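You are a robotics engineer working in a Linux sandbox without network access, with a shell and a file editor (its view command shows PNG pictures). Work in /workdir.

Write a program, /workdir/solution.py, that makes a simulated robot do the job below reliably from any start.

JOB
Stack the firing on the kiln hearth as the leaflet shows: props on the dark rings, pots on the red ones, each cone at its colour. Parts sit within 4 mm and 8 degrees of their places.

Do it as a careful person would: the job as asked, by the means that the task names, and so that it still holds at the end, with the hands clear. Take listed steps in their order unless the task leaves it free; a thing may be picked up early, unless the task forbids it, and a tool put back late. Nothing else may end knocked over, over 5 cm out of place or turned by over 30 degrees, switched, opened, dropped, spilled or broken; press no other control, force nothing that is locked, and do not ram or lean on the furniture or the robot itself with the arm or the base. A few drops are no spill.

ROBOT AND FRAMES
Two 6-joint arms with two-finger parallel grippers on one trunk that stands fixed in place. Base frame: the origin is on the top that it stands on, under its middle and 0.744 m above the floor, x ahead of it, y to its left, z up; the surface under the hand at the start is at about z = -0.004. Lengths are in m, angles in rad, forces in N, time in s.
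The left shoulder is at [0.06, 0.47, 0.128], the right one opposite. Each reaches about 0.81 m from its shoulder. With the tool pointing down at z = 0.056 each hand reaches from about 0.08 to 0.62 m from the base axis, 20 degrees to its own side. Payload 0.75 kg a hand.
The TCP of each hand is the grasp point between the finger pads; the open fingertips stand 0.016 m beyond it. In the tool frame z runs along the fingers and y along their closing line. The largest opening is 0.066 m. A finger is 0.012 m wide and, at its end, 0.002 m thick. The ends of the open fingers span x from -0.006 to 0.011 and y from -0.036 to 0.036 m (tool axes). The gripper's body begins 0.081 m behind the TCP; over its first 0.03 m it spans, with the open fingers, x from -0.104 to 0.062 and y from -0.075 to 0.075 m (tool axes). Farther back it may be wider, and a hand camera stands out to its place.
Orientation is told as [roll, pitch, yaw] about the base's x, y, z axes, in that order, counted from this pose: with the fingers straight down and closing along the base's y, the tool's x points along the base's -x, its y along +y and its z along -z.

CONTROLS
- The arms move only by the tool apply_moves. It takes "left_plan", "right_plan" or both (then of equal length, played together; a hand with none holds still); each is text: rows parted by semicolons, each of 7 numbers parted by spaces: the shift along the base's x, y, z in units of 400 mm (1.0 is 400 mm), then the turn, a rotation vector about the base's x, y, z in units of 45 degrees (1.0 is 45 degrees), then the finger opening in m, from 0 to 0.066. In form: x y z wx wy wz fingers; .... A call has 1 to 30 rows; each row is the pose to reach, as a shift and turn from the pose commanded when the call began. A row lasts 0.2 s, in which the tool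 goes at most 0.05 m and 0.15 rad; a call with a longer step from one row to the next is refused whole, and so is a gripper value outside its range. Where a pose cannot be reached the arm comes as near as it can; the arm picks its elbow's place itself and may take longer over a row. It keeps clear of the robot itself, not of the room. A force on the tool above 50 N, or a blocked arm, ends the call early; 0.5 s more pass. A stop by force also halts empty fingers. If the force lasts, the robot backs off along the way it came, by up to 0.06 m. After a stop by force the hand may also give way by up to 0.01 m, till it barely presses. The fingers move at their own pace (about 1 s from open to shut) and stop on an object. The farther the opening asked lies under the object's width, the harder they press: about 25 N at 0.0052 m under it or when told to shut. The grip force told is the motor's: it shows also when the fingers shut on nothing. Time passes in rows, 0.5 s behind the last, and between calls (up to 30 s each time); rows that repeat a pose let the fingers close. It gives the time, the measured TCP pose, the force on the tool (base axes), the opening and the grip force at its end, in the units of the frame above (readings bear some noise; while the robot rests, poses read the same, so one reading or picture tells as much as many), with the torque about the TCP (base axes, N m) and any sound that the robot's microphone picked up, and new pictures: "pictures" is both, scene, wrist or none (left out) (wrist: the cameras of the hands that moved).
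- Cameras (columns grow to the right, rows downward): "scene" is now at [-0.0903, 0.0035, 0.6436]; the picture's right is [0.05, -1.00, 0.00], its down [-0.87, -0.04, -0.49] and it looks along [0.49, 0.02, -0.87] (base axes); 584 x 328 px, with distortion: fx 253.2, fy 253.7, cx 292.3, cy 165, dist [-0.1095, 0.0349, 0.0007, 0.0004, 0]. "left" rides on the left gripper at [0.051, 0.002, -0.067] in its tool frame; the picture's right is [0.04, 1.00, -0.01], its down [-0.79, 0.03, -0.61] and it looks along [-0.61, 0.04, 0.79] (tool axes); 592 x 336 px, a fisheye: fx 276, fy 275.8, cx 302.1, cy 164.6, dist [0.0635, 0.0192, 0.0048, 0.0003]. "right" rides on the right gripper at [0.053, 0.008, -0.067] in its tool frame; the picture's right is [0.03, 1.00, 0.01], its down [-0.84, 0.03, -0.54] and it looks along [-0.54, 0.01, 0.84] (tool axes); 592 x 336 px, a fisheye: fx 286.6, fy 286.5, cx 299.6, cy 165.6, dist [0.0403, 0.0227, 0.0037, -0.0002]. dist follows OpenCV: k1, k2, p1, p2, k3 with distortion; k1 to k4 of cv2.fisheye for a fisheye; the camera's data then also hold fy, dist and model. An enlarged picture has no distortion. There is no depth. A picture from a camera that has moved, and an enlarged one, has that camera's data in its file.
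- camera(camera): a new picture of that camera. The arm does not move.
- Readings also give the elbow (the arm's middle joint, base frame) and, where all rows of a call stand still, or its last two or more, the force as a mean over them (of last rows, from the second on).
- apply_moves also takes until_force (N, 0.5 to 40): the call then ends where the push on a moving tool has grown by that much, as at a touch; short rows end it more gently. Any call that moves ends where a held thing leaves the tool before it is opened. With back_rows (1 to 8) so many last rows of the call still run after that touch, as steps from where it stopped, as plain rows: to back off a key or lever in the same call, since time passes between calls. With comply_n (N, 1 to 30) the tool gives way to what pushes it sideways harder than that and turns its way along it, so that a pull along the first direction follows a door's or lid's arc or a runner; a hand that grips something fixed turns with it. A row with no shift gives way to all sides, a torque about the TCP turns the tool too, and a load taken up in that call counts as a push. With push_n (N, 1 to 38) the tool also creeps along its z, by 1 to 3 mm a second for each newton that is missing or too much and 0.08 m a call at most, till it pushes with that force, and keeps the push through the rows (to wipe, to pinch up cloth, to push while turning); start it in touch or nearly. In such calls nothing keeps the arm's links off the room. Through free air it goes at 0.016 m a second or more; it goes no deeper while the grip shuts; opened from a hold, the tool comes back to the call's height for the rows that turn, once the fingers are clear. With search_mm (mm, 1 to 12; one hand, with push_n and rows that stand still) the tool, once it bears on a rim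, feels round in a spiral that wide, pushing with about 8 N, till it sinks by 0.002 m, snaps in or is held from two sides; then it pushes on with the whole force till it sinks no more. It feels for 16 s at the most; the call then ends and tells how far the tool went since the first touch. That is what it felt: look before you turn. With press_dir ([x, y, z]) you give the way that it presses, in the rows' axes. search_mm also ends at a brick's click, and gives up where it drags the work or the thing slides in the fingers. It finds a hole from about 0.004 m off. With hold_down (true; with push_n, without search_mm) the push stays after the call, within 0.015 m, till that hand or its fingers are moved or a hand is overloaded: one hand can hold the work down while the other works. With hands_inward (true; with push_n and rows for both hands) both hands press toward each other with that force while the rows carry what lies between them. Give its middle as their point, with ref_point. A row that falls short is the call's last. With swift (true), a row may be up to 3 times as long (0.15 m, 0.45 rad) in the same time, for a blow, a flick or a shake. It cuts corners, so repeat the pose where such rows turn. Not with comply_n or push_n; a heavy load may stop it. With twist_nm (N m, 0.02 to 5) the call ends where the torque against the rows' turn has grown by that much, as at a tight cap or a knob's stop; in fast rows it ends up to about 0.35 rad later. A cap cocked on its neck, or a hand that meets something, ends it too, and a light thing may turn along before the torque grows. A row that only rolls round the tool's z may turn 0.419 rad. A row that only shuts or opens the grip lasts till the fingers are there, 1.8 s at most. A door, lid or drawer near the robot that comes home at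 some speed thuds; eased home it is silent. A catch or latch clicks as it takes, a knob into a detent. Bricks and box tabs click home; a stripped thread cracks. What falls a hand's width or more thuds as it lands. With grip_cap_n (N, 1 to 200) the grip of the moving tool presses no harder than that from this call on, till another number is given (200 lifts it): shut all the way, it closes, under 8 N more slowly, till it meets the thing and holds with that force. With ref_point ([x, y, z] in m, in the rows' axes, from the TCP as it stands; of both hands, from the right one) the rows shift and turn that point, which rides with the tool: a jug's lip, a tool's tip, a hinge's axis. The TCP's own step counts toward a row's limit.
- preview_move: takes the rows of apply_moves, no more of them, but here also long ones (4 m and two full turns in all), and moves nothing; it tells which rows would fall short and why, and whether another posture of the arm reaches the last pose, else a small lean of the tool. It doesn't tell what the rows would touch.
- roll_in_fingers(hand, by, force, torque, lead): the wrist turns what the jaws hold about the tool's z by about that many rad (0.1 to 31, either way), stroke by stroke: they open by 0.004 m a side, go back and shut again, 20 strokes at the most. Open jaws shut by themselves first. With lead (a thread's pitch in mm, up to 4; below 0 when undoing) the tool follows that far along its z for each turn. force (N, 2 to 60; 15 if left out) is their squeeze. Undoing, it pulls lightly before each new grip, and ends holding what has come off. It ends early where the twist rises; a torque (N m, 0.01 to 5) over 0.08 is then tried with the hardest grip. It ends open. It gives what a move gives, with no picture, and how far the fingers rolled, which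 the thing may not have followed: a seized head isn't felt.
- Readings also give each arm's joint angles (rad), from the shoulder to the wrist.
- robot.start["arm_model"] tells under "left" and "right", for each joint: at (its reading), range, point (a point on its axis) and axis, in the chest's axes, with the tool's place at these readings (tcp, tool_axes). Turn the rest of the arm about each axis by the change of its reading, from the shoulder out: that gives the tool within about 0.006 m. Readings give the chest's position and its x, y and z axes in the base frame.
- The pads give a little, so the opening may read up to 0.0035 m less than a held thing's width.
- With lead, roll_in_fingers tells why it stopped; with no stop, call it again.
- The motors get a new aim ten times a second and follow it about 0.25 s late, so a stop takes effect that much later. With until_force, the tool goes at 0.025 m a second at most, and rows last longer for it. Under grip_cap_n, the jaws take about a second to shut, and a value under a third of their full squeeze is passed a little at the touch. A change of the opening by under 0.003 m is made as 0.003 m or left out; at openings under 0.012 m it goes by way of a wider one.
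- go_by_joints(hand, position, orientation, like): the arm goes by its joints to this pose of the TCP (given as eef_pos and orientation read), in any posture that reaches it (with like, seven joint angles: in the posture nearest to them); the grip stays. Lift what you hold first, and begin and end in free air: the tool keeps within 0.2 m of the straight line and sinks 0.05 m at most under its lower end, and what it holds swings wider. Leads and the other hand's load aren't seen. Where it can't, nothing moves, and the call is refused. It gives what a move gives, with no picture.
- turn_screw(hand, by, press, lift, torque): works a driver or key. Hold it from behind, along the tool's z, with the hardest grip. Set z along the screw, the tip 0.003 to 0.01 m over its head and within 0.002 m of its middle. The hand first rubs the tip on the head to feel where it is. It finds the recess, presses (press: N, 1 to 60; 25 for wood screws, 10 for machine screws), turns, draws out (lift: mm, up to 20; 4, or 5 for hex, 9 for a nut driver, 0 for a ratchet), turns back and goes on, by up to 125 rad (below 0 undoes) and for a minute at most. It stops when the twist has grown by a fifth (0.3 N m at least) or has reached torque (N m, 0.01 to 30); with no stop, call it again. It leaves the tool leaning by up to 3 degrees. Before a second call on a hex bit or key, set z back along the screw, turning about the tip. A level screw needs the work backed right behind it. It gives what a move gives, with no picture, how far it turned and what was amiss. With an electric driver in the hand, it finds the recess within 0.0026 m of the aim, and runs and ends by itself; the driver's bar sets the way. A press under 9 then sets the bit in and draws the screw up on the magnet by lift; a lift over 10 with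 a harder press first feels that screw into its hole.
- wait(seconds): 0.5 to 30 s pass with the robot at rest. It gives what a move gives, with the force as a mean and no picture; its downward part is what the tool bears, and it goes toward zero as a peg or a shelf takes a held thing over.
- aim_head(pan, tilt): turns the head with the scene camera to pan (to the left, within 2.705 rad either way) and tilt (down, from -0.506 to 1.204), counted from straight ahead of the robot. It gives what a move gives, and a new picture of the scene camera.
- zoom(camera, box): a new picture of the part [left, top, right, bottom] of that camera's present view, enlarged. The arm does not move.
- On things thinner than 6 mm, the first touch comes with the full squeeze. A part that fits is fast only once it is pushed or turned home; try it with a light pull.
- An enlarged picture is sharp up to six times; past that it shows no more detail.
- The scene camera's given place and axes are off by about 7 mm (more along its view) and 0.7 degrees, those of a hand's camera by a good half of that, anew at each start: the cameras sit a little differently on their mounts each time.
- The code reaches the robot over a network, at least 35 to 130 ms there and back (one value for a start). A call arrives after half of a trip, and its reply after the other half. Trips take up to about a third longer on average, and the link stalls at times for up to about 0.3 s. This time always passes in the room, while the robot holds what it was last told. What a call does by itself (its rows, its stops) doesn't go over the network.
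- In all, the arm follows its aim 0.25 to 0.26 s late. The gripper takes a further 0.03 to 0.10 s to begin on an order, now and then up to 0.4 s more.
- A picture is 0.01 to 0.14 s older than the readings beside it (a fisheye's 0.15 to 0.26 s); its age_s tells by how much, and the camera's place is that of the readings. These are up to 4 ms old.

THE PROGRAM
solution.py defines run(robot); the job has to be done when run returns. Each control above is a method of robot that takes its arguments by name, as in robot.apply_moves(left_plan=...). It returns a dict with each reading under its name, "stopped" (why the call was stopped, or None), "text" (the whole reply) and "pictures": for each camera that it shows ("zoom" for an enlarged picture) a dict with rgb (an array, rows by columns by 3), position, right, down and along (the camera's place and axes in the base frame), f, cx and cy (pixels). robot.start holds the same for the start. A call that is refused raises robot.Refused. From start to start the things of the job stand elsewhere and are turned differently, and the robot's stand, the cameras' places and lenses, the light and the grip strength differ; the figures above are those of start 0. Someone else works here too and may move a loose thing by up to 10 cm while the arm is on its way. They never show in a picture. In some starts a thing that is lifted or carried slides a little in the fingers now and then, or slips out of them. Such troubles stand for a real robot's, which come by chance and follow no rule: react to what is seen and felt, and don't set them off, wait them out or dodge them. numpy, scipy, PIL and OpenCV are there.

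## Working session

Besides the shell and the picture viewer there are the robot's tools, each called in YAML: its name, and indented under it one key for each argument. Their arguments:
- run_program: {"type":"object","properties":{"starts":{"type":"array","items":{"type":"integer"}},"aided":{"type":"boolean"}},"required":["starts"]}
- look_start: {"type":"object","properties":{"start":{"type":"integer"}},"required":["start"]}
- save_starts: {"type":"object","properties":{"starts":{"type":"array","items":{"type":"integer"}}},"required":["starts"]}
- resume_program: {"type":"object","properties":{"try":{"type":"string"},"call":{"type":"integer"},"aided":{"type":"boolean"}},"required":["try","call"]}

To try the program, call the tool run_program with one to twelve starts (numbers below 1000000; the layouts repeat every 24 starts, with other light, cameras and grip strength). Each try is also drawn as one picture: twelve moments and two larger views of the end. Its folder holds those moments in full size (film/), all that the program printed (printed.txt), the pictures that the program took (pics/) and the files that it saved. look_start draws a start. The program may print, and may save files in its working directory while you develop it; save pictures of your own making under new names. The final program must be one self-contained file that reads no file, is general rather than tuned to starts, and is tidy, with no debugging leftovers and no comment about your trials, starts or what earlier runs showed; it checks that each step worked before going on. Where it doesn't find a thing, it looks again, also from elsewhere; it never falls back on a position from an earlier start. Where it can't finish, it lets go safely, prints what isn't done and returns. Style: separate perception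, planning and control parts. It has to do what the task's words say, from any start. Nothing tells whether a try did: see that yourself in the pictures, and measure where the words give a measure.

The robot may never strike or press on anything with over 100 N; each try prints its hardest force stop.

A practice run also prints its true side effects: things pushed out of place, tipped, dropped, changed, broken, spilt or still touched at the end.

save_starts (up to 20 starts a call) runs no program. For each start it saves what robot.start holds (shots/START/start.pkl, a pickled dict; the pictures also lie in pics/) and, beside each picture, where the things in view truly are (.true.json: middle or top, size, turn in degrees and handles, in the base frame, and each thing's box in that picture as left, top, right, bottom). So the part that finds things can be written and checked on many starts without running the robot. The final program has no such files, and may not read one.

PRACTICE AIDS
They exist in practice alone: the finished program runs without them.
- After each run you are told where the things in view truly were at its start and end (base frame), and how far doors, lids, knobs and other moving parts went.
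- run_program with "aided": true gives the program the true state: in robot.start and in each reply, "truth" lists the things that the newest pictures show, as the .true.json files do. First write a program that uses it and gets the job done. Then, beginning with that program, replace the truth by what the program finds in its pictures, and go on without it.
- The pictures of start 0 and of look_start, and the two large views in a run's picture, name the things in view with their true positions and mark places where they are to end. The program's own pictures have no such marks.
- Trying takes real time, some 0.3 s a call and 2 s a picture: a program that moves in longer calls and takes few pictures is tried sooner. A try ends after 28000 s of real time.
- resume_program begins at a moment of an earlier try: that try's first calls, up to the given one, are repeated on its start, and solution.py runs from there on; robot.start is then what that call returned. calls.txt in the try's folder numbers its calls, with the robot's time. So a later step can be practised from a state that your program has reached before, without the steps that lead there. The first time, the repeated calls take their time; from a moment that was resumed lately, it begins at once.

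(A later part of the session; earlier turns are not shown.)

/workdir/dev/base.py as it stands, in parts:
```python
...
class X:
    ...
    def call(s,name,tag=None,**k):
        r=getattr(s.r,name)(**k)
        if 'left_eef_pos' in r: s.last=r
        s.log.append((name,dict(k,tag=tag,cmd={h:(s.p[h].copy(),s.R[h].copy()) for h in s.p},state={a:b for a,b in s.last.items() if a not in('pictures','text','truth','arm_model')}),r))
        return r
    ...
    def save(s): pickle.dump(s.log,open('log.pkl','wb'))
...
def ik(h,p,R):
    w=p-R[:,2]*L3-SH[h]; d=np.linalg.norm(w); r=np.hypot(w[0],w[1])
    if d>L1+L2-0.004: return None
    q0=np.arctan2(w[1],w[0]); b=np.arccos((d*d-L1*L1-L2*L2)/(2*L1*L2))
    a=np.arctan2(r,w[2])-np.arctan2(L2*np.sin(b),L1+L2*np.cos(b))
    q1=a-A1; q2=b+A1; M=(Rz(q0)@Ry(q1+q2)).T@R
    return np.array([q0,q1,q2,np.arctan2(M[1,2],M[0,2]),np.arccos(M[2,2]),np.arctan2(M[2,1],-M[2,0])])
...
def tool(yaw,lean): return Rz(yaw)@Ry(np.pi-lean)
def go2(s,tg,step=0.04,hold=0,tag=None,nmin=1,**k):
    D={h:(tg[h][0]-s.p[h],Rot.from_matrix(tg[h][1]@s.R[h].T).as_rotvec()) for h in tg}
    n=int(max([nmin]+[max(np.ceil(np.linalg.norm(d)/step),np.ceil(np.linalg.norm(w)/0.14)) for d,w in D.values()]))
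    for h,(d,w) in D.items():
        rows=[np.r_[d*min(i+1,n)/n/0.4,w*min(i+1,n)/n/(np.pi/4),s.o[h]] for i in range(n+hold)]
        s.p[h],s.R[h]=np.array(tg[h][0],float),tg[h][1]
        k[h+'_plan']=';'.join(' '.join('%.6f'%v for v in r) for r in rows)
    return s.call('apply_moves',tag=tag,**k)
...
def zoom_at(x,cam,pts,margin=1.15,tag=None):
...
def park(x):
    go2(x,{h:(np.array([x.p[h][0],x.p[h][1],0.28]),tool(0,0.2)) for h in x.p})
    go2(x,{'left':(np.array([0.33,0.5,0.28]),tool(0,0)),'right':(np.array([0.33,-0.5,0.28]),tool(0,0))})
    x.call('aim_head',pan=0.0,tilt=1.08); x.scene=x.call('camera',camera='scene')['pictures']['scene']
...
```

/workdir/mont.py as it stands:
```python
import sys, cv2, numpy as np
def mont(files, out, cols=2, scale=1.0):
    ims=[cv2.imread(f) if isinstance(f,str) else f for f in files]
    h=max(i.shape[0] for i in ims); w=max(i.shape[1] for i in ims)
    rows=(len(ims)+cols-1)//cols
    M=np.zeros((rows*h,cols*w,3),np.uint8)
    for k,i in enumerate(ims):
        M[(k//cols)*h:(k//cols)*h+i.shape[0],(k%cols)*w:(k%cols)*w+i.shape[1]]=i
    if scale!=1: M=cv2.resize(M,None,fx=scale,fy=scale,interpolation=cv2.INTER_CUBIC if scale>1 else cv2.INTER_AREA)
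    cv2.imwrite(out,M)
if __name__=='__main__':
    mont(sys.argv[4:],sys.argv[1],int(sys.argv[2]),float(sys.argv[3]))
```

run_program:
  starts: [0,1,2,3,4,5,6,7,8,9,10,11]
  aided: true

```text
start 0: the program ran to its end; ended at 5 s after 15 calls; force stops 0; side effects: none; picture: runs/007_start0/film.png
truly, at the start (base frame, m): short prop middle [0.198, 0.061, 0.02], turned 98.0 degrees; short prop middle [0.236, 0.036, 0.02], turned -59.0 degrees; short prop middle [0.118, 0.022, 0.02], turned -133.0 degrees; tall prop middle [0.442, -0.166, 0.028], turned -154.0 degrees; tall prop middle [0.474, -0.128, 0.028], turned -32.0 degrees; tall prop middle [0.099, -0.026, 0.028], turned -21.0 degrees; beige kiln shelf middle [0.278, 0.381, 0.014], turned -83.0 degrees; grey kiln shelf middle [0.434, 0.373, 0.014], turned -83.0 degrees; tasting cup middle [0.503, -0.066, 0.015], turned 156.0 degrees; tasting cup middle [0.534, -0.202, 0.015], turned 167.0 degrees; tasting cup middle [0.068, -0.137, 0.015], turned 74.0 degrees; tasting cup middle [0.25, -0.086, 0.015], turned 20.0 degrees; bud vase middle [0.157, 0.332, 0.023], turned -69.0 degrees; bud vase middle [0.503, -0.336, 0.023], turned -155.0 degrees; salt jar middle [0.355, -0.283, 0.014], turned 102.0 degrees; salt jar lid middle [0.294, -0.169, 0.009], turned 72.0 degrees
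truly, at the end (base frame, m): short prop middle [0.198, 0.061, 0.02], turned 98.0 degrees; short prop middle [0.236, 0.036, 0.02], turned -59.0 degrees; short prop middle [0.118, 0.022, 0.02], turned -133.0 degrees; tall prop middle [0.442, -0.166, 0.028], turned -154.0 degrees; tall prop middle [0.474, -0.128, 0.028], turned -32.0 degrees; tall prop middle [0.099, -0.026, 0.028], turned -21.0 degrees; beige kiln shelf middle [0.278, 0.381, 0.014], turned -83.0 degrees; grey kiln shelf middle [0.434, 0.373, 0.014], turned -83.0 degrees; tasting cup middle [0.503, -0.066, 0.015], turned 156.0 degrees; tasting cup middle [0.534, -0.202, 0.015], turned 167.0 degrees; tasting cup middle [0.068, -0.137, 0.015], turned 74.0 degrees; tasting cup middle [0.25, -0.086, 0.015], turned 20.0 degrees; bud vase middle [0.157, 0.332, 0.023], turned -69.0 degrees; bud vase middle [0.503, -0.336, 0.023], turned -155.0 degrees; salt jar middle [0.355, -0.283, 0.014], turned 102.0 degrees; salt jar lid middle [0.294, -0.169, 0.009], turned 72.0 degrees

start 1: the program ran to its end; ended at 5 s after 15 calls; force stops 0; side effects: none; picture: runs/007_start1/film.png
truly, at the start (base frame, m): short prop middle [0.163, -0.06, 0.017], turned -41.0 degrees; short prop middle [0.169, 0.047, 0.017], turned -108.0 degrees; short prop middle [0.139, 0.166, 0.017], turned -28.0 degrees; tall prop middle [0.083, 0.029, 0.026], turned 152.0 degrees; tall prop middle [0.196, 0.093, 0.026], turned -48.0 degrees; tall prop middle [0.17, -0.13, 0.026], turned -74.0 degrees; beige kiln shelf middle [0.262, 0.384, 0.009], turned -100.0 degrees; grey kiln shelf middle [0.422, 0.336, 0.009], turned -95.0 degrees; tasting cup middle [0.157, -0.198, 0.012], turned -59.0 degrees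; tasting cup middle [0.163, -0.279, 0.012], turned 70.0 degrees; tasting cup middle [0.51, -0.384, 0.012], turned -108.0 degrees; tasting cup middle [0.332, -0.432, 0.012], turned 69.0 degrees; bud vase middle [0.305, -0.185, 0.021], turned 26.0 degrees; bud vase middle [0.571, -0.274, 0.021], turned 130.0 degrees; salt jar middle [-0.026, -0.195, 0.011], turned -30.0 degrees; salt jar lid middle [0.385, -0.244, 0.005], turned 172.0 degrees
truly, at the end (base frame, m): short prop middle [0.163, -0.06, 0.017], turned -41.0 degrees; short prop middle [0.169, 0.047, 0.017], turned -108.0 degrees; short prop middle [0.139, 0.166, 0.017], turned -28.0 degrees; tall prop middle [0.083, 0.029, 0.026], turned 152.0 degrees; tall prop middle [0.196, 0.093, 0.026], turned -48.0 degrees; tall prop middle [0.17, -0.13, 0.026], turned -74.0 degrees; beige kiln shelf middle [0.262, 0.384, 0.009], turned -100.0 degrees; grey kiln shelf middle [0.422, 0.336, 0.009], turned -95.0 degrees; tasting cup middle [0.157, -0.198, 0.012], turned -59.0 degrees; tasting cup middle [0.163, -0.279, 0.012], turned 70.0 degrees; tasting cup middle [0.51, -0.384, 0.012], turned -108.0 degrees; tasting cup middle [0.332, -0.432, 0.012], turned 69.0 degrees; bud vase middle [0.305, -0.185, 0.021], turned 26.0 degrees; bud vase middle [0.571, -0.274, 0.021], turned 130.0 degrees; salt jar middle [-0.026, -0.195, 0.011], turned -30.0 degrees; salt jar lid middle [0.385, -0.244, 0.005], turned 172.0 degrees

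start 2: the program ran to its end; ended at 6 s after 15 calls; force stops 0; side effects: none; picture: runs/007_start2/film.png
truly, at the start (base frame, m): short prop middle [0.24, 0.099, 0.024], turned -144.0 degrees; short prop middle [0.144, 0.046, 0.024], turned 81.0 degrees; short prop middle [0.311, -0.228, 0.024], turned -108.0 degrees; tall prop middle [0.214, 0.159, 0.032], turned 14.0 degrees; tall prop middle [0.169, 0.301, 0.032], turned 80.0 degrees; tall prop middle [0.517, -0.074, 0.032], turned -142.0 degrees; beige kiln shelf middle [0.502, 0.331, 0.017], turned 95.0 degrees; grey kiln shelf middle [0.316, 0.4, 0.017], turned 89.0 degrees; tasting cup middle [0.338, -0.313, 0.019], turned -74.0 degrees; tasting cup middle [0.402, -0.192, 0.019], turned 145.0 degrees; tasting cup middle [0.094, -0.239, 0.019], turned 109.0 degrees; tasting cup middle [0.521, 0.003, 0.019], turned 54.0 degrees; bud vase middle [0.487, -0.324, 0.027], turned 21.0 degrees; bud vase middle [0.402, -0.414, 0.027], turned -140.0 degrees; salt jar middle [0.346, -0.381, 0.018], turned -102.0 degrees; salt jar lid middle [0.184, -0.039, 0.012], turned -88.0 degrees
truly, at the end (base frame, m): short prop middle [0.24, 0.099, 0.024], turned -144.0 degrees; short prop middle [0.144, 0.046, 0.024], turned 81.0 degrees; short prop middle [0.311, -0.228, 0.024], turned -108.0 degrees; tall prop middle [0.214, 0.159, 0.032], turned 14.0 degrees; tall prop middle [0.169, 0.301, 0.032], turned 80.0 degrees; tall prop middle [0.517, -0.074, 0.032], turned -142.0 degrees; beige kiln shelf middle [0.502, 0.331, 0.017], turned 95.0 degrees; grey kiln shelf middle [0.316, 0.4, 0.017], turned 89.0 degrees; tasting cup middle [0.338, -0.313, 0.019], turned -74.0 degrees; tasting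 cup middle [0.402, -0.192, 0.019], turned 145.0 degrees; tasting cup middle [0.094, -0.239, 0.019], turned 109.0 degrees; tasting cup middle [0.521, 0.003, 0.019], turned 54.0 degrees; bud vase middle [0.487, -0.324, 0.027], turned 21.0 degrees; bud vase middle [0.402, -0.414, 0.027], turned -140.0 degrees; salt jar middle [0.346, -0.381, 0.018], turned -102.0 degrees; salt jar lid middle [0.184, -0.039, 0.012], turned -88.0 degrees

start 3: the program ran to its end; ended at 4 s after 15 calls; force stops 0; side effects: none; picture: runs/007_start3/film.png
truly, at the start (base frame, m): short prop middle [0.128, -0.113, 0.015], turned 52.0 degrees; short prop middle [0.193, 0.076, 0.015], turned -155.0 degrees; short prop middle [0.167, -0.031, 0.015], turned -67.0 degrees; tall prop middle [0.243, -0.05, 0.022], turned -127.0 degrees; tall prop middle [0.141, 0.101, 0.022], turned 117.0 degrees; tall prop middle [0.26, -0.198, 0.022], turned -124.0 degrees; beige kiln shelf middle [0.245, 0.298, 0.007], turned -90.0 degrees; grey kiln shelf middle [0.424, 0.276, 0.006], turned -101.0 degrees; tasting cup middle [0.413, -0.205, 0.011], turned 0.0 degrees; tasting cup middle [0.112, -0.332, 0.011], turned 71.0 degrees; tasting cup middle [0.417, -0.269, 0.011], turned -15.0 degrees; tasting cup middle [0.298, -0.435, 0.011], turned -119.0 degrees; bud vase middle [0.502, -0.304, 0.018], turned -90.0 degrees; bud vase middle [0.254, 0.01, 0.018], turned -1.0 degrees; salt jar middle [0.309, -0.273, 0.01], turned -95.0 degrees; salt jar lid middle [0.502, -0.181, 0.004], turned 60.0 degrees
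truly, at the end (base frame, m): short prop middle [0.128, -0.113, 0.015], turned 52.0 degrees; short prop middle [0.193, 0.076, 0.015], turned -155.0 degrees; short prop middle [0.167, -0.031, 0.015], turned -67.0 degrees; tall prop middle [0.243, -0.05, 0.022], turned -127.0 degrees; tall prop middle [0.141, 0.101, 0.022], turned 117.0 degrees; tall prop middle [0.26, -0.198, 0.022], turned -124.0 degrees; beige kiln shelf middle [0.245, 0.298, 0.007], turned -90.0 degrees; grey kiln shelf middle [0.424, 0.276, 0.006], turned -101.0 degrees; tasting cup middle [0.413, -0.205, 0.011], turned 0.0 degrees; tasting cup middle [0.112, -0.332, 0.011], turned 71.0 degrees; tasting cup middle [0.417, -0.269, 0.011], turned -15.0 degrees; tasting cup middle [0.298, -0.435, 0.011], turned -119.0 degrees; bud vase middle [0.502, -0.304, 0.018], turned -90.0 degrees; bud vase middle [0.254, 0.01, 0.018], turned -1.0 degrees; salt jar middle [0.309, -0.273, 0.01], turned -95.0 degrees; salt jar lid middle [0.502, -0.181, 0.004], turned 60.0 degrees

start 4: the program ran to its end; ended at 7 s after 15 calls; force stops 0; side effects: none; picture: runs/007_start4/film.png
truly, at the start (base frame, m): short prop middle [0.091, 0.08, 0.02], turned -175.0 degrees; short prop middle [0.195, 0.034, 0.02], turned -29.0 degrees; short prop middle [0.077, 0.181, 0.02], turned 180.0 degrees; tall prop middle [0.142, 0.173, 0.028], turned 152.0 degrees; tall prop middle [0.468, 0.027, 0.028], turned 3.0 degrees; tall prop middle [0.373, -0.187, 0.028], turned -56.0 degrees; beige kiln shelf middle [0.257, 0.454, 0.015], turned -98.0 degrees; grey kiln shelf middle [0.423, 0.389, 0.015], turned -110.0 degrees; tasting cup middle [0.518, -0.239, 0.016], turned -109.0 degrees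; tasting cup middle [0.371, -0.333, 0.016], turned -178.0 degrees; tasting cup middle [0.217, -0.191, 0.016], turned 5.0 degrees; tasting cup middle [0.265, -0.298, 0.016], turned 11.0 degrees; bud vase middle [0.162, -0.203, 0.024], turned 92.0 degrees; bud vase middle [0.351, -0.229, 0.024], turned 113.0 degrees; salt jar middle [0.273, -0.404, 0.015], turned -130.0 degrees; salt jar lid middle [0.094, 0.009, 0.009], turned 164.0 degrees
truly, at the end (base frame, m): short prop middle [0.091, 0.08, 0.02], turned -175.0 degrees; short prop middle [0.195, 0.034, 0.02], turned -29.0 degrees; short prop middle [0.077, 0.181, 0.02], turned 180.0 degrees; tall prop middle [0.142, 0.173, 0.028], turned 152.0 degrees; tall prop middle [0.468, 0.027, 0.028], turned 3.0 degrees; tall prop middle [0.373, -0.187, 0.028], turned -56.0 degrees; beige kiln shelf middle [0.257, 0.454, 0.015], turned -98.0 degrees; grey kiln shelf middle [0.423, 0.389, 0.015], turned -110.0 degrees; tasting cup middle [0.518, -0.239, 0.016], turned -109.0 degrees; tasting cup middle [0.371, -0.333, 0.016], turned -178.0 degrees; tasting cup middle [0.217, -0.191, 0.016], turned 5.0 degrees; tasting cup middle [0.265, -0.298, 0.016], turned 11.0 degrees; bud vase middle [0.162, -0.203, 0.024], turned 92.0 degrees; bud vase middle [0.351, -0.229, 0.024], turned 113.0 degrees; salt jar middle [0.273, -0.404, 0.015], turned -130.0 degrees; salt jar lid middle [0.094, 0.009, 0.009], turned 164.0 degrees

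start 5: the program ran to its end; ended at 5 s after 15 calls; force stops 0; side effects: none; picture: runs/007_start5/film.png
truly, at the start (base frame, m): short prop middle [0.237, -0.11, 0.015], turned 113.0 degrees; short prop middle [0.147, 0.172, 0.015], turned -38.0 degrees; short prop middle [0.257, 0.199, 0.015], turned 14.0 degrees; tall prop middle [0.225, 0.113, 0.023], turned -113.0 degrees; tall prop middle [0.223, -0.003, 0.023], turned -93.0 degrees; tall prop middle [0.4, -0.201, 0.023], turned -54.0 degrees; beige kiln shelf middle [0.421, 0.354, 0.01], turned 79.0 degrees; grey kiln shelf middle [0.245, 0.41, 0.01], turned 92.0 degrees; tasting cup middle [0.326, -0.229, 0.01], turned -72.0 degrees; tasting cup middle [0.175, -0.027, 0.01], turned -148.0 degrees; tasting cup middle [0.438, -0.319, 0.01], turned 24.0 degrees; tasting cup middle [0.484, -0.378, 0.01], turned -12.0 degrees; bud vase middle [0.577, -0.424, 0.018], turned 94.0 degrees; bud vase middle [0.627, -0.277, 0.018], turned -131.0 degrees; salt jar middle [0.215, -0.457, 0.009], turned 109.0 degrees; salt jar lid middle [0.5, -0.001, 0.004], turned -169.0 degrees
truly, at the end (base frame, m): short prop middle [0.237, -0.11, 0.015], turned 113.0 degrees; short prop middle [0.147, 0.172, 0.015], turned -38.0 degrees; short prop middle [0.257, 0.199, 0.015], turned 14.0 degrees; tall prop middle [0.225, 0.113, 0.023], turned -113.0 degrees; tall prop middle [0.223, -0.003, 0.023], turned -93.0 degrees; tall prop middle [0.4, -0.201, 0.023], turned -54.0 degrees; beige kiln shelf middle [0.421, 0.354, 0.01], turned 79.0 degrees; grey kiln shelf middle [0.245, 0.41, 0.01], turned 92.0 degrees; tasting cup middle [0.326, -0.229, 0.01], turned -72.0 degrees; tasting cup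 middle [0.175, -0.027, 0.01], turned -148.0 degrees; tasting cup middle [0.438, -0.319, 0.01], turned 24.0 degrees; tasting cup middle [0.484, -0.378, 0.01], turned -12.0 degrees; bud vase middle [0.577, -0.424, 0.018], turned 94.0 degrees; bud vase middle [0.627, -0.277, 0.018], turned -131.0 degrees; salt jar middle [0.215, -0.457, 0.009], turned 109.0 degrees; salt jar lid middle [0.5, -0.001, 0.004], turned -169.0 degrees

start 6: the program ran to its end; ended at 6 s after 15 calls; force stops 0; side effects: none; picture: runs/007_start6/film.png
truly, at the start (base frame, m): short prop middle [0.113, 0.15, 0.021], turned -171.0 degrees; short prop middle [0.209, 0.181, 0.021], turned -41.0 degrees; short prop middle [0.111, 0.204, 0.021], turned 63.0 degrees; tall prop middle [0.178, 0.051, 0.029], turned -158.0 degrees; tall prop middle [0.184, -0.095, 0.029], turned 5.0 degrees; tall prop middle [0.205, 0.015, 0.029], turned -10.0 degrees; beige kiln shelf middle [0.259, 0.46, 0.013], turned -114.0 degrees; grey kiln shelf middle [0.432, 0.414, 0.012], turned -104.0 degrees; tasting cup middle [0.419, -0.32, 0.016], turned 27.0 degrees; tasting cup middle [0.368, -0.272, 0.016], turned -131.0 degrees; tasting cup middle [0.322, -0.129, 0.016], turned 119.0 degrees; tasting cup middle [0.133, -0.216, 0.016], turned -65.0 degrees; bud vase middle [0.147, -0.34, 0.024], turned -25.0 degrees; bud vase middle [0.357, -0.337, 0.024], turned 63.0 degrees; salt jar middle [0.298, -0.374, 0.015], turned -113.0 degrees; salt jar lid middle [0.482, -0.092, 0.009], turned 151.0 degrees
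truly, at the end (base frame, m): short prop middle [0.113, 0.15, 0.021], turned -171.0 degrees; short prop middle [0.209, 0.181, 0.021], turned -41.0 degrees; short prop middle [0.111, 0.204, 0.021], turned 63.0 degrees; tall prop middle [0.178, 0.051, 0.029], turned -158.0 degrees; tall prop middle [0.184, -0.095, 0.029], turned 5.0 degrees; tall prop middle [0.205, 0.015, 0.029], turned -10.0 degrees; beige kiln shelf middle [0.259, 0.46, 0.013], turned -114.0 degrees; grey kiln shelf middle [0.432, 0.414, 0.012], turned -104.0 degrees; tasting cup middle [0.419, -0.32, 0.016], turned 27.0 degrees; tasting cup middle [0.368, -0.272, 0.016], turned -131.0 degrees; tasting cup middle [0.322, -0.129, 0.016], turned 119.0 degrees; tasting cup middle [0.133, -0.216, 0.016], turned -65.0 degrees; bud vase middle [0.147, -0.34, 0.024], turned -25.0 degrees; bud vase middle [0.357, -0.337, 0.024], turned 63.0 degrees; salt jar middle [0.298, -0.374, 0.015], turned -113.0 degrees; salt jar lid middle [0.482, -0.092, 0.009], turned 151.0 degrees

start 7: the program ran to its end; ended at 6 s after 15 calls; force stops 0; side effects: none; picture: runs/007_start7/film.png
truly, at the start (base frame, m): short prop middle [0.253, 0.03, 0.017], turned 114.0 degrees; short prop middle [0.167, 0.084, 0.017], turned 31.0 degrees; short prop middle [0.11, 0.216, 0.017], turned 77.0 degrees; tall prop middle [0.608, -0.182, 0.025], turned 141.0 degrees; tall prop middle [0.468, -0.085, 0.025], turned -6.0 degrees; tall prop middle [0.12, 0.112, 0.025], turned -120.0 degrees; beige kiln shelf middle [0.249, 0.421, 0.011], turned -80.0 degrees; grey kiln shelf middle [0.394, 0.477, 0.011], turned -70.0 degrees; tasting cup middle [0.203, 0.184, 0.013], turned 105.0 degrees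; tasting cup middle [0.467, -0.348, 0.013], turned -101.0 degrees; tasting cup middle [0.371, -0.24, 0.013], turned 46.0 degrees; tasting cup middle [0.267, -0.152, 0.013], turned -63.0 degrees; bud vase middle [0.212, -0.346, 0.02], turned 19.0 degrees; bud vase middle [0.088, -0.014, 0.02], turned -122.0 degrees; salt jar middle [0.391, -0.121, 0.012], turned 144.0 degrees; salt jar lid middle [0.503, -0.237, 0.006], turned -80.0 degrees
truly, at the end (base frame, m): short prop middle [0.253, 0.03, 0.017], turned 114.0 degrees; short prop middle [0.167, 0.084, 0.017], turned 31.0 degrees; short prop middle [0.11, 0.216, 0.017], turned 77.0 degrees; tall prop middle [0.608, -0.182, 0.025], turned 141.0 degrees; tall prop middle [0.468, -0.085, 0.025], turned -6.0 degrees; tall prop middle [0.12, 0.112, 0.025], turned -120.0 degrees; beige kiln shelf middle [0.249, 0.421, 0.011], turned -80.0 degrees; grey kiln shelf middle [0.394, 0.477, 0.011], turned -70.0 degrees; tasting cup middle [0.203, 0.184, 0.013], turned 105.0 degrees; tasting cup middle [0.467, -0.348, 0.013], turned -101.0 degrees; tasting cup middle [0.371, -0.24, 0.013], turned 46.0 degrees; tasting cup middle [0.267, -0.152, 0.013], turned -63.0 degrees; bud vase middle [0.212, -0.346, 0.02], turned 19.0 degrees; bud vase middle [0.088, -0.014, 0.02], turned -122.0 degrees; salt jar middle [0.391, -0.121, 0.012], turned 144.0 degrees; salt jar lid middle [0.503, -0.237, 0.006], turned -80.0 degrees

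start 8: the program ran to its end; ended at 4 s after 15 calls; force stops 0; side effects: none; picture: runs/007_start8/film.png
truly, at the start (base frame, m): short prop middle [0.225, 0.037, 0.018], turned -102.0 degrees; short prop middle [0.099, 0.062, 0.018], turned 50.0 degrees; short prop middle [0.113, 0.015, 0.018], turned 88.0 degrees; tall prop middle [0.188, -0.168, 0.025], turned 33.0 degrees; tall prop middle [0.249, -0.166, 0.025], turned -125.0 degrees; tall prop middle [0.221, -0.251, 0.025], turned -144.0 degrees; beige kiln shelf middle [0.423, 0.279, 0.012], turned -85.0 degrees; grey kiln shelf middle [0.259, 0.282, 0.012], turned -98.0 degrees; tasting cup middle [0.47, -0.374, 0.013], turned -12.0 degrees; tasting cup middle [0.343, -0.321, 0.013], turned -4.0 degrees; tasting cup middle [0.29, -0.441, 0.013], turned 165.0 degrees; tasting cup middle [0.416, -0.494, 0.013], turned 63.0 degrees; bud vase middle [0.378, -0.376, 0.021], turned -169.0 degrees; bud vase middle [0.428, -0.293, 0.021], turned -70.0 degrees; salt jar middle [0.253, -0.061, 0.012], turned -85.0 degrees; salt jar lid middle [0.161, -0.338, 0.007], turned -123.0 degrees
truly, at the end (base frame, m): short prop middle [0.225, 0.037, 0.018], turned -102.0 degrees; short prop middle [0.099, 0.062, 0.018], turned 50.0 degrees; short prop middle [0.113, 0.015, 0.018], turned 88.0 degrees; tall prop middle [0.188, -0.168, 0.025], turned 33.0 degrees; tall prop middle [0.249, -0.166, 0.025], turned -125.0 degrees; tall prop middle [0.221, -0.251, 0.025], turned -144.0 degrees; beige kiln shelf middle [0.423, 0.279, 0.012], turned -85.0 degrees; grey kiln shelf middle [0.259, 0.282, 0.012], turned -98.0 degrees; tasting cup middle [0.47, -0.374, 0.013], turned -12.0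 degrees; tasting cup middle [0.343, -0.321, 0.013], turned -4.0 degrees; tasting cup middle [0.29, -0.441, 0.013], turned 165.0 degrees; tasting cup middle [0.416, -0.494, 0.013], turned 63.0 degrees; bud vase middle [0.378, -0.376, 0.021], turned -169.0 degrees; bud vase middle [0.428, -0.293, 0.021], turned -70.0 degrees; salt jar middle [0.253, -0.061, 0.012], turned -85.0 degrees; salt jar lid middle [0.161, -0.338, 0.007], turned -123.0 degrees

start 9: the program ran to its end; ended at 7 s after 15 calls; force stops 0; side effects: none; picture: runs/007_start9/film.png
truly, at the start (base frame, m): short prop middle [0.229, 0.105, 0.026], turned -70.0 degrees; short prop middle [0.174, 0.134, 0.026], turned -34.0 degrees; short prop middle [0.184, -0.019, 0.026], turned -106.0 degrees; tall prop middle [0.145, 0.082, 0.034], turned 41.0 degrees; tall prop middle [0.196, 0.186, 0.034], turned -83.0 degrees; tall prop middle [0.469, -0.305, 0.034], turned 119.0 degrees; beige kiln shelf middle [0.267, 0.366, 0.019], turned -92.0 degrees; grey kiln shelf middle [0.422, 0.353, 0.019], turned -88.0 degrees; tasting cup middle [0.415, -0.378, 0.021], turned -92.0 degrees; tasting cup middle [0.268, -0.17, 0.021], turned -115.0 degrees; tasting cup middle [0.172, -0.298, 0.021], turned 134.0 degrees; tasting cup middle [0.564, -0.312, 0.021], turned -28.0 degrees; bud vase middle [0.525, -0.444, 0.029], turned 88.0 degrees; bud vase middle [0.096, -0.228, 0.029], turned 32.0 degrees; salt jar middle [0.377, -0.192, 0.02], turned -106.0 degrees; salt jar lid middle [0.609, -0.184, 0.014], turned 151.0 degrees
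truly, at the end (base frame, m): short prop middle [0.229, 0.105, 0.026], turned -70.0 degrees; short prop middle [0.174, 0.134, 0.026], turned -34.0 degrees; short prop middle [0.184, -0.019, 0.026], turned -106.0 degrees; tall prop middle [0.145, 0.082, 0.034], turned 41.0 degrees; tall prop middle [0.196, 0.186, 0.034], turned -83.0 degrees; tall prop middle [0.469, -0.305, 0.034], turned 119.0 degrees; beige kiln shelf middle [0.267, 0.366, 0.019], turned -92.0 degrees; grey kiln shelf middle [0.422, 0.353, 0.019], turned -88.0 degrees; tasting cup middle [0.415, -0.378, 0.021], turned -92.0 degrees; tasting cup middle [0.268, -0.17, 0.021], turned -115.0 degrees; tasting cup middle [0.172, -0.298, 0.021], turned 134.0 degrees; tasting cup middle [0.564, -0.312, 0.021], turned -28.0 degrees; bud vase middle [0.525, -0.444, 0.029], turned 88.0 degrees; bud vase middle [0.096, -0.228, 0.029], turned 32.0 degrees; salt jar middle [0.377, -0.192, 0.02], turned -106.0 degrees; salt jar lid middle [0.609, -0.184, 0.014], turned 151.0 degrees

start 10: the program ran to its end; ended at 5 s after 15 calls; force stops 0; side effects: none; picture: runs/007_start10/film.png
truly, at the start (base frame, m): short prop middle [0.178, 0.059, 0.017], turned 76.0 degrees; short prop middle [0.171, -0.007, 0.017], turned -68.0 degrees; short prop middle [0.518, -0.135, 0.017], turned -172.0 degrees; tall prop middle [0.233, 0.191, 0.025], turned 34.0 degrees; tall prop middle [0.105, -0.029, 0.025], turned 3.0 degrees; tall prop middle [0.209, 0.107, 0.025], turned -24.0 degrees; beige kiln shelf middle [0.289, 0.434, 0.009], turned -87.0 degrees; grey kiln shelf middle [0.438, 0.444, 0.009], turned -86.0 degrees; tasting cup middle [0.177, -0.261, 0.012], turned -117.0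 degrees; tasting cup middle [0.605, -0.24, 0.012], turned -35.0 degrees; tasting cup middle [0.294, -0.174, 0.012], turned 72.0 degrees; tasting cup middle [0.424, -0.095, 0.012], turned -154.0 degrees; bud vase middle [0.296, -0.363, 0.02], turned 151.0 degrees; bud vase middle [0.508, -0.079, 0.02], turned -131.0 degrees; salt jar middle [0.259, -0.305, 0.011], turned 56.0 degrees; salt jar lid middle [0.454, -0.211, 0.005], turned -80.0 degrees
truly, at the end (base frame, m): short prop middle [0.178, 0.059, 0.017], turned 76.0 degrees; short prop middle [0.171, -0.007, 0.017], turned -68.0 degrees; short prop middle [0.518, -0.135, 0.017], turned -172.0 degrees; tall prop middle [0.233, 0.191, 0.025], turned 34.0 degrees; tall prop middle [0.105, -0.029, 0.025], turned 3.0 degrees; tall prop middle [0.209, 0.107, 0.025], turned -24.0 degrees; beige kiln shelf middle [0.289, 0.434, 0.009], turned -87.0 degrees; grey kiln shelf middle [0.438, 0.444, 0.009], turned -86.0 degrees; tasting cup middle [0.177, -0.261, 0.012], turned -117.0 degrees; tasting cup middle [0.605, -0.24, 0.012], turned -35.0 degrees; tasting cup middle [0.294, -0.174, 0.012], turned 72.0 degrees; tasting cup middle [0.424, -0.095, 0.012], turned -154.0 degrees; bud vase middle [0.296, -0.363, 0.02], turned 151.0 degrees; bud vase middle [0.508, -0.079, 0.02], turned -131.0 degrees; salt jar middle [0.259, -0.305, 0.011], turned 56.0 degrees; salt jar lid middle [0.454, -0.211, 0.005], turned -80.0 degrees

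start 11: the program ran to its end; ended at 5 s after 15 calls; force stops 0; side effects: none; picture: runs/007_start11/film.png
truly, at the start (base frame, m): short prop middle [0.165, -0.364, 0.017], turned 5.0 degrees; short prop middle [0.035, -0.079, 0.017], turned -165.0 degrees; short prop middle [0.23, 0.199, 0.017], turned 116.0 degrees; tall prop middle [0.231, 0.023, 0.025], turned 30.0 degrees; tall prop middle [0.134, 0.178, 0.025], turned 140.0 degrees; tall prop middle [0.433, -0.195, 0.025], turned -79.0 degrees; beige kiln shelf middle [0.314, 0.409, 0.009], turned -96.0 degrees; grey kiln shelf middle [0.501, 0.409, 0.01], turned -100.0 degrees; tasting cup middle [0.114, -0.227, 0.012], turned 49.0 degrees; tasting cup middle [0.557, -0.269, 0.012], turned 157.0 degrees; tasting cup middle [0.348, -0.208, 0.012], turned -122.0 degrees; tasting cup middle [0.484, -0.262, 0.012], turned -84.0 degrees; bud vase middle [0.473, -0.332, 0.02], turned 61.0 degrees; bud vase middle [0.336, -0.418, 0.02], turned -82.0 degrees; salt jar middle [0.317, -0.322, 0.011], turned -125.0 degrees; salt jar lid middle [0.226, -0.255, 0.006], turned -7.0 degrees
truly, at the end (base frame, m): short prop middle [0.165, -0.364, 0.017], turned 5.0 degrees; short prop middle [0.035, -0.079, 0.017], turned -165.0 degrees; short prop middle [0.23, 0.199, 0.017], turned 116.0 degrees; tall prop middle [0.231, 0.023, 0.025], turned 30.0 degrees; tall prop middle [0.134, 0.178, 0.025], turned 140.0 degrees; tall prop middle [0.433, -0.195, 0.025], turned -79.0 degrees; beige kiln shelf middle [0.314, 0.409, 0.009], turned -96.0 degrees; grey kiln shelf middle [0.501, 0.409, 0.01], turned -100.0 degrees; tasting cup middle [0.114, -0.227, 0.012], turned 49.0 degrees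; tasting cup middle [0.557, -0.269, 0.012], turned 157.0 degrees; tasting cup middle [0.348, -0.208, 0.012], turned -122.0 degrees; tasting cup middle [0.484, -0.262, 0.012], turned -84.0 degrees; bud vase middle [0.473, -0.332, 0.02], turned 61.0 degrees; bud vase middle [0.336, -0.418, 0.02], turned -82.0 degrees; salt jar middle [0.317, -0.322, 0.011], turned -125.0 degrees; salt jar lid middle [0.226, -0.255, 0.006], turned -7.0 degrees
```

```bash
cd /workdir; python3 mont.py pics/m.png 3 1.0 $(ls runs/007_start4/pics/*zoom.png | head -9); python3 - <<'EOF'
import glob,cv2,sys
sys.path.insert(0,'/workdir')
from mont import mont
mont([cv2.imread(sorted(glob.glob(f'/workdir/runs/007_start{s}/pics/*zoom.png'))[-1])[:250] for s in range(12)],'/workdir/pics/m2.png',3,1.0)
EOF
```

```text
(no output)
```

View /workdir/pics/m.png

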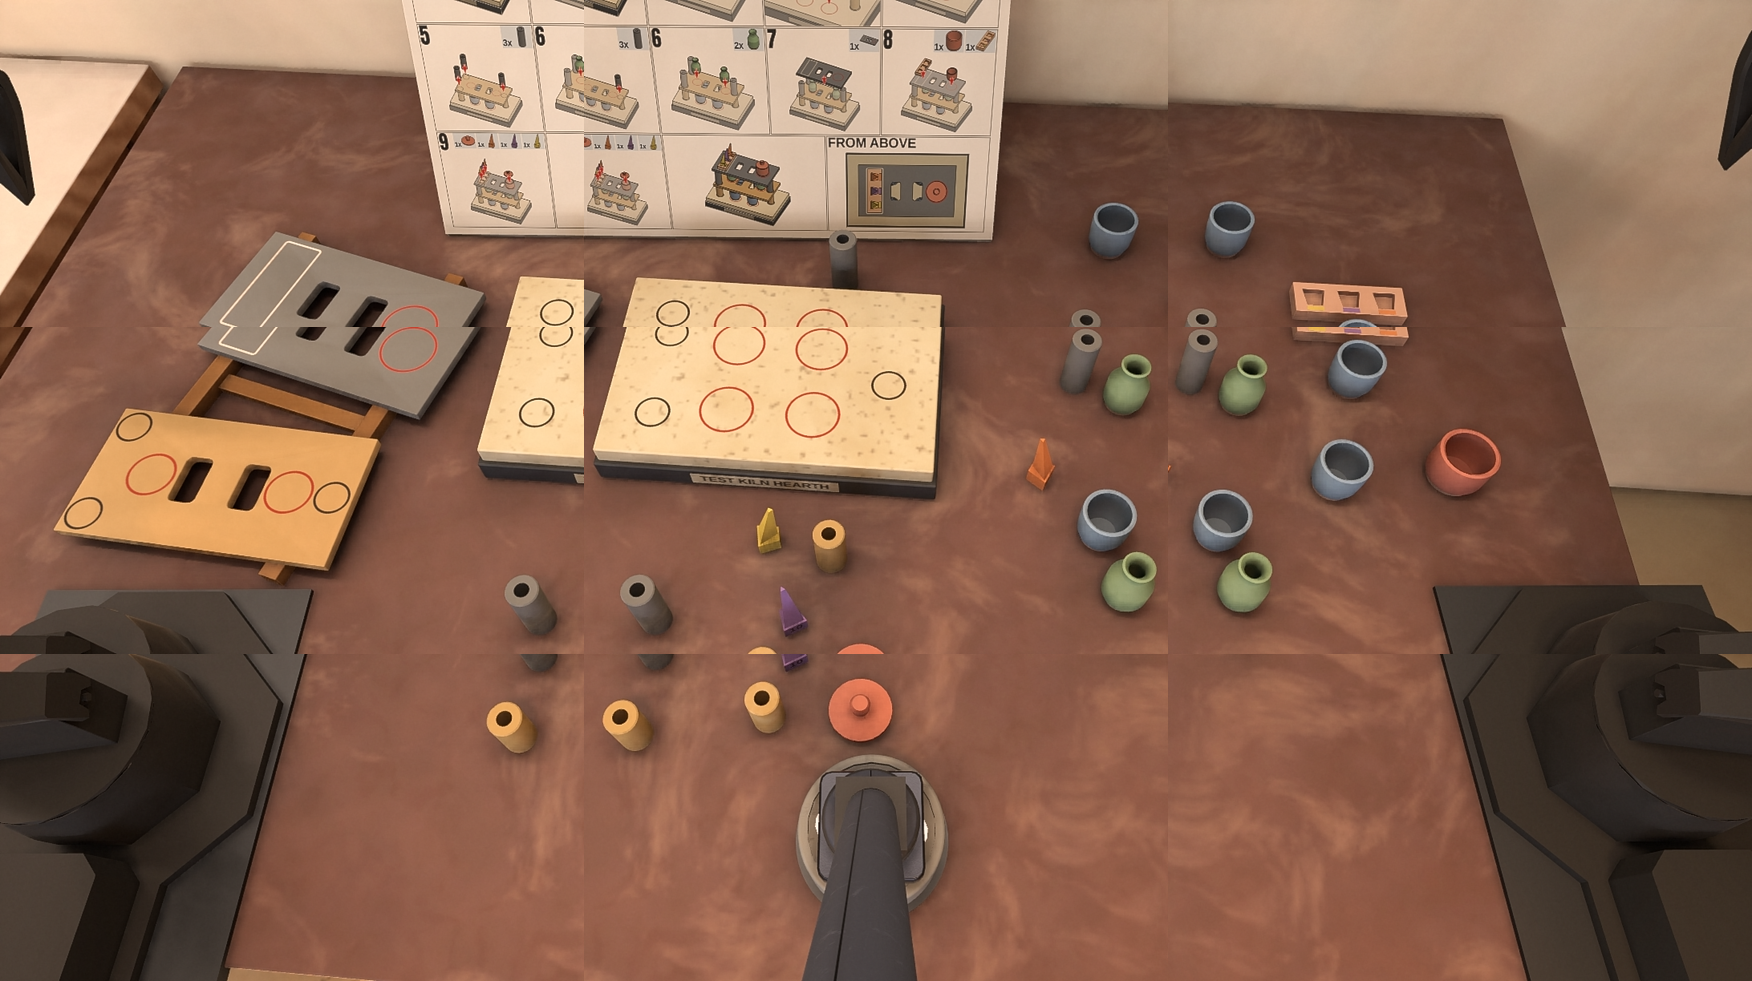

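View /workdir/pics/m2.png

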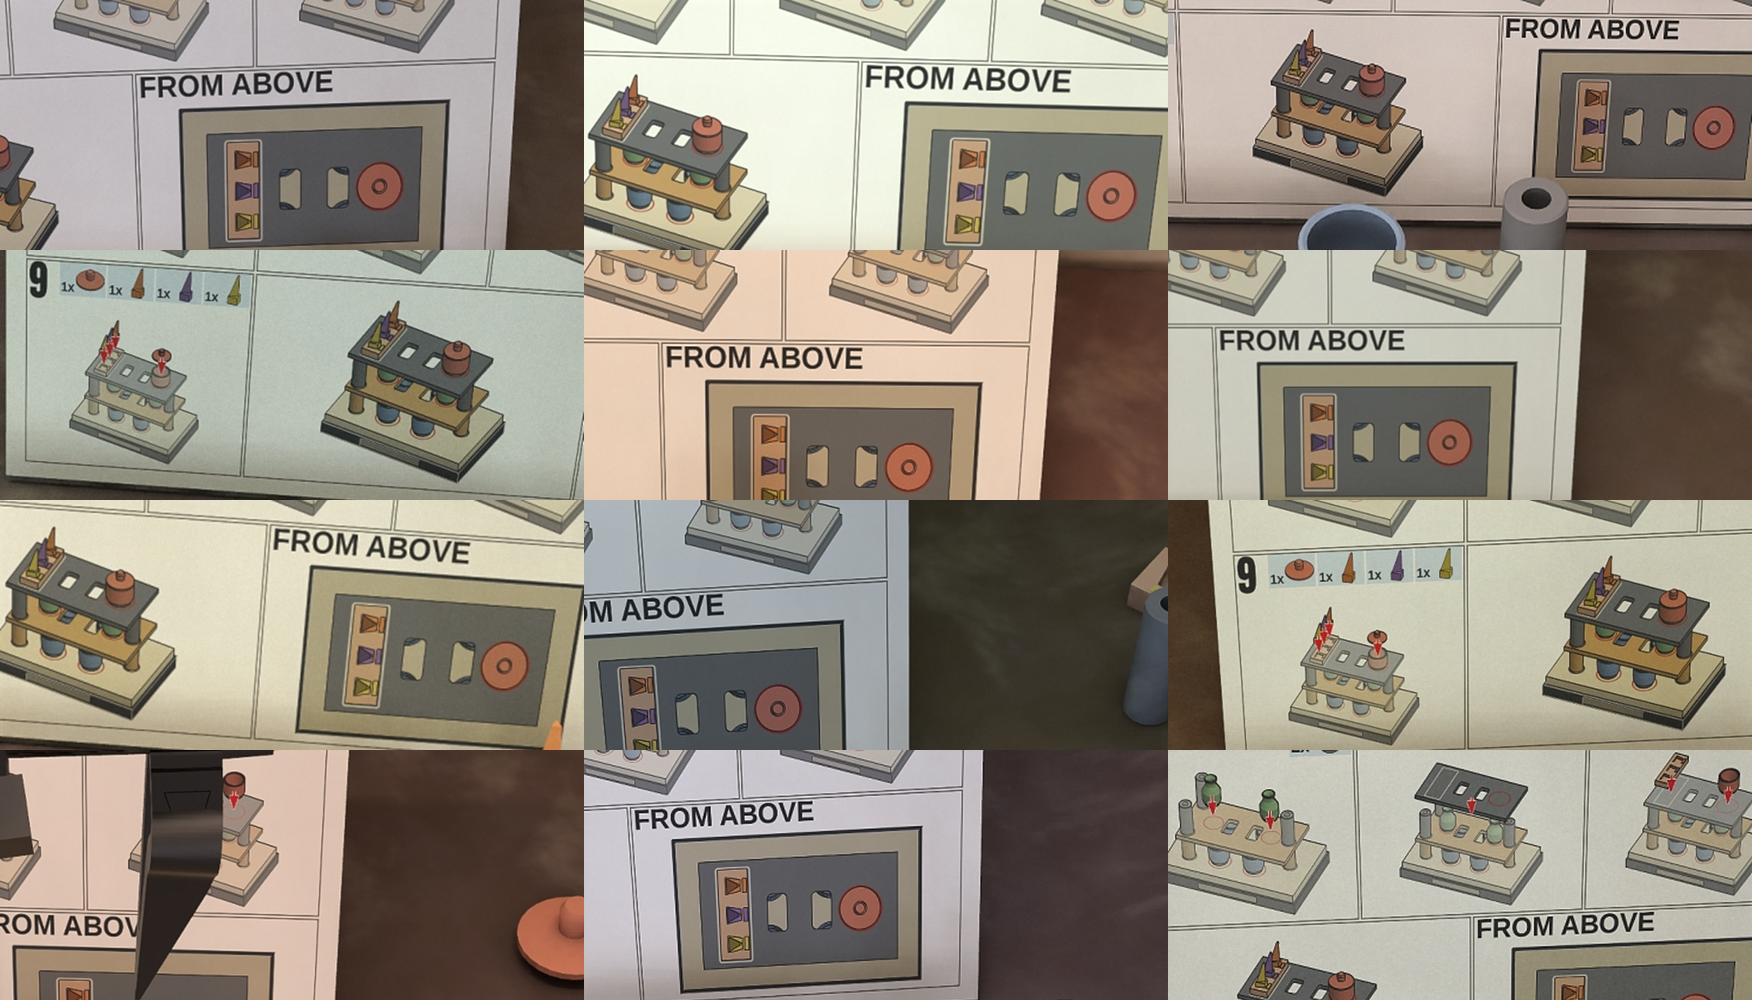

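```bash
cd /workdir/dev; python3 - <<'EOF'
from base import *
for s in range(12):
    log=pickle.load(open(f'/workdir/runs/007_start{s}/log.pkl','rb'))
    for n,k,r in log[1:3]:
        if r['stopped']: print(s,r['stopped'],r['left_eef_pos'],r['left_joint angles'],r['left_ft_force'],k['cmd']['left'][0], '|', [l for l in r['text'].split('\n') if ':' not in l[:45]])
EOF
cat > rect.py <<'EOF'
from base import *
def views(log,tag): return [r['pictures']['zoom'] for n,k,r in log if k.get('tag')==tag]
def rectify(vs,z,x0,x1,y0,y1,res):
    X,Y=np.meshgrid(np.arange(x1,x0,-res),np.arange(y1,y0,-res),indexing='ij'); P=np.stack([X,Y,X*0+z],-1); out=np.zeros(X.shape+(3,),np.uint8)
    for c in vs:
        v=(P-c['position'])@np.array([c['right'],c['down'],c['along']]).T
        u=(v[...,0]/v[...,2]*c['f']+c['cx']).astype('f4'); w=(v[...,1]/v[...,2]*c['f']+c['cy']).astype('f4')
        m=(u>0)&(w>0)&(u<c['rgb'].shape[1]-1)&(w<c['rgb'].shape[0]-1)
        out[m]=cv2.remap(c['rgb'],u,w,cv2.INTER_CUBIC)[m]
    return out
EOF
```

```text
9 stopped in row 13 (left hand): the arm was blocked; the commanded pose is now the measured one [0.3545, 0.0502, 0.2406] [0.951, 0.897, 0.0, 0.065, 0.024, 2.204, 0.974] [1.6, -2.5, 1.8] [0.33 0.5  0.28] | ["left joints allow a turn about the tool's z of: [4.014, -2.094]", "right joints allow a turn about the tool's z of: [3.142, -2.967]"]
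```

```bash
cd /workdir; cat dev/base.py > solution.py; cat >> solution.py <<'EOF'
def ball(p,r): return [np.array(p)+r*np.array(d) for d in [(1,0,0),(-1,0,0),(0,1,0),(0,-1,0),(0,0,1),(0,0,-1)]]
def run(robot):
    x=X(robot); park(x); h='right'
    def look(name,p,r,yaw,lean,back=0.075):
        R=tool(yaw,lean); cam=np.array([0.052,0.008,-0.067]); d=np.array([-0.40,0,0.92]); d/=np.linalg.norm(d)
        tcp=np.array(p)-R@(cam+d*(0.09+back))
        while tcp[2]<0.10: tcp-=R@d*0.005
        if ik(h,tcp,R) is None: print('no',name); return
        go2(x,{h:(tcp+[0,0,0.03],R)}); r_=go2(x,{h:(tcp,R)},hold=2); print(name,r_['stopped'])
        zoom_at(x,h,ball(p,r),1.0,tag=name)
    for yaw,lean in((0,0.0),(1.2,0.3),(-1.2,0.3),(0.3,0.55)): look('cone',[0.245,-0.352,0.018],0.04,yaw,lean)
    look('holder',[0.43,-0.29,0.008],0.065,0.1,0.4)
    look('jar',[0.355,-0.283,0.014],0.045,0.0,0.6)
    look('lid',[0.294,-0.169,0.009],0.045,0.9,0.7)
    look('vase',[0.503,-0.336,0.023],0.045,0.9,0.7)
    look('cup',[0.25,-0.086,0.015],0.045,0.9,0.7)
    look('prop',[0.442,-0.166,0.028],0.05,0.6,0.6)
    R=tool(0.9,0.3); go2(x,{h:(np.array([0.35,-0.05,0.15]),R)}); 
    for o in (0.066,0.03,0.0):
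        x.o[h]=o; go2(x,{h:(np.array([0.36,0.0,0.07]),R)},hold=5); x.call('zoom',tag='fingers',camera=h,box=[90,160,510,170])
    x.o[h]=0.066
    for yaw in (0,1.57,3.0):
        go2(x,{h:(np.array([0.33,-0.1,0.2]),tool(yaw-0.23,0))},hold=4); zoom_at(x,'scene',ball([0.33,-0.1,0.25],0.11),1.0,tag='hand')
    x.save()
EOF
cd dev; python3 - <<'EOF'
from rect import *
log=pickle.load(open('/workdir/runs/007_start0/log.pkl','rb'))
im=rectify(views(log,'tile')+views(log,'hearth'),0.022,0.18,0.53,-0.15,0.53,0.0004)
cv2.imwrite('../pics/m2.png',im[...,::-1])
EOF
```

```text
(no output)
```

run_program:
  starts: [0]
  aided: true

```text
start 0: the program ran to its end; ended at 58 s after 47 calls; force stops 0; side effects: none; picture: runs/008_start0/film.png
truly, at the start (base frame, m): short prop middle [0.198, 0.061, 0.02], turned 98.0 degrees; short prop middle [0.236, 0.036, 0.02], turned -59.0 degrees; short prop middle [0.118, 0.022, 0.02], turned -133.0 degrees; tall prop middle [0.442, -0.166, 0.028], turned -154.0 degrees; tall prop middle [0.474, -0.128, 0.028], turned -32.0 degrees; tall prop middle [0.099, -0.026, 0.028], turned -21.0 degrees; beige kiln shelf middle [0.278, 0.381, 0.014], turned -83.0 degrees; grey kiln shelf middle [0.434, 0.373, 0.014], turned -83.0 degrees; tasting cup middle [0.503, -0.066, 0.015], turned 156.0 degrees; tasting cup middle [0.534, -0.202, 0.015], turned 167.0 degrees; tasting cup middle [0.068, -0.137, 0.015], turned 74.0 degrees; tasting cup middle [0.25, -0.086, 0.015], turned 20.0 degrees; bud vase middle [0.157, 0.332, 0.023], turned -69.0 degrees; bud vase middle [0.503, -0.336, 0.023], turned -155.0 degrees; salt jar middle [0.355, -0.283, 0.014], turned 102.0 degrees; salt jar lid middle [0.294, -0.169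, 0.009], turned 72.0 degrees
truly, at the end (base frame, m): short prop middle [0.198, 0.061, 0.02], turned 98.0 degrees; short prop middle [0.236, 0.036, 0.02], turned -59.0 degrees; short prop middle [0.118, 0.022, 0.02], turned -133.0 degrees; tall prop middle [0.442, -0.166, 0.028], turned -154.0 degrees; tall prop middle [0.474, -0.128, 0.028], turned -32.0 degrees; tall prop middle [0.099, -0.026, 0.028], turned -21.0 degrees; beige kiln shelf middle [0.278, 0.381, 0.014], turned -83.0 degrees; grey kiln shelf middle [0.434, 0.373, 0.014], turned -83.0 degrees; tasting cup middle [0.503, -0.066, 0.015], turned 156.0 degrees; tasting cup middle [0.534, -0.202, 0.015], turned 167.0 degrees; tasting cup middle [0.068, -0.137, 0.015], turned 74.0 degrees; tasting cup middle [0.25, -0.086, 0.015], turned 20.0 degrees; bud vase middle [0.157, 0.332, 0.023], turned -69.0 degrees; bud vase middle [0.503, -0.336, 0.023], turned -155.0 degrees; salt jar middle [0.355, -0.283, 0.014], turned 102.0 degrees; salt jar lid middle [0.294, -0.169, 0.009], turned 72.0 degrees
cone None
cone None
cone None
cone None
holder None
jar None
lid None
vase None
cup None
prop None
```

```bash
cd /workdir; python3 mont.py pics/m.png 4 0.8 $(ls runs/008_start0/pics/*zoom.png)
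```

```text
(no output)
```

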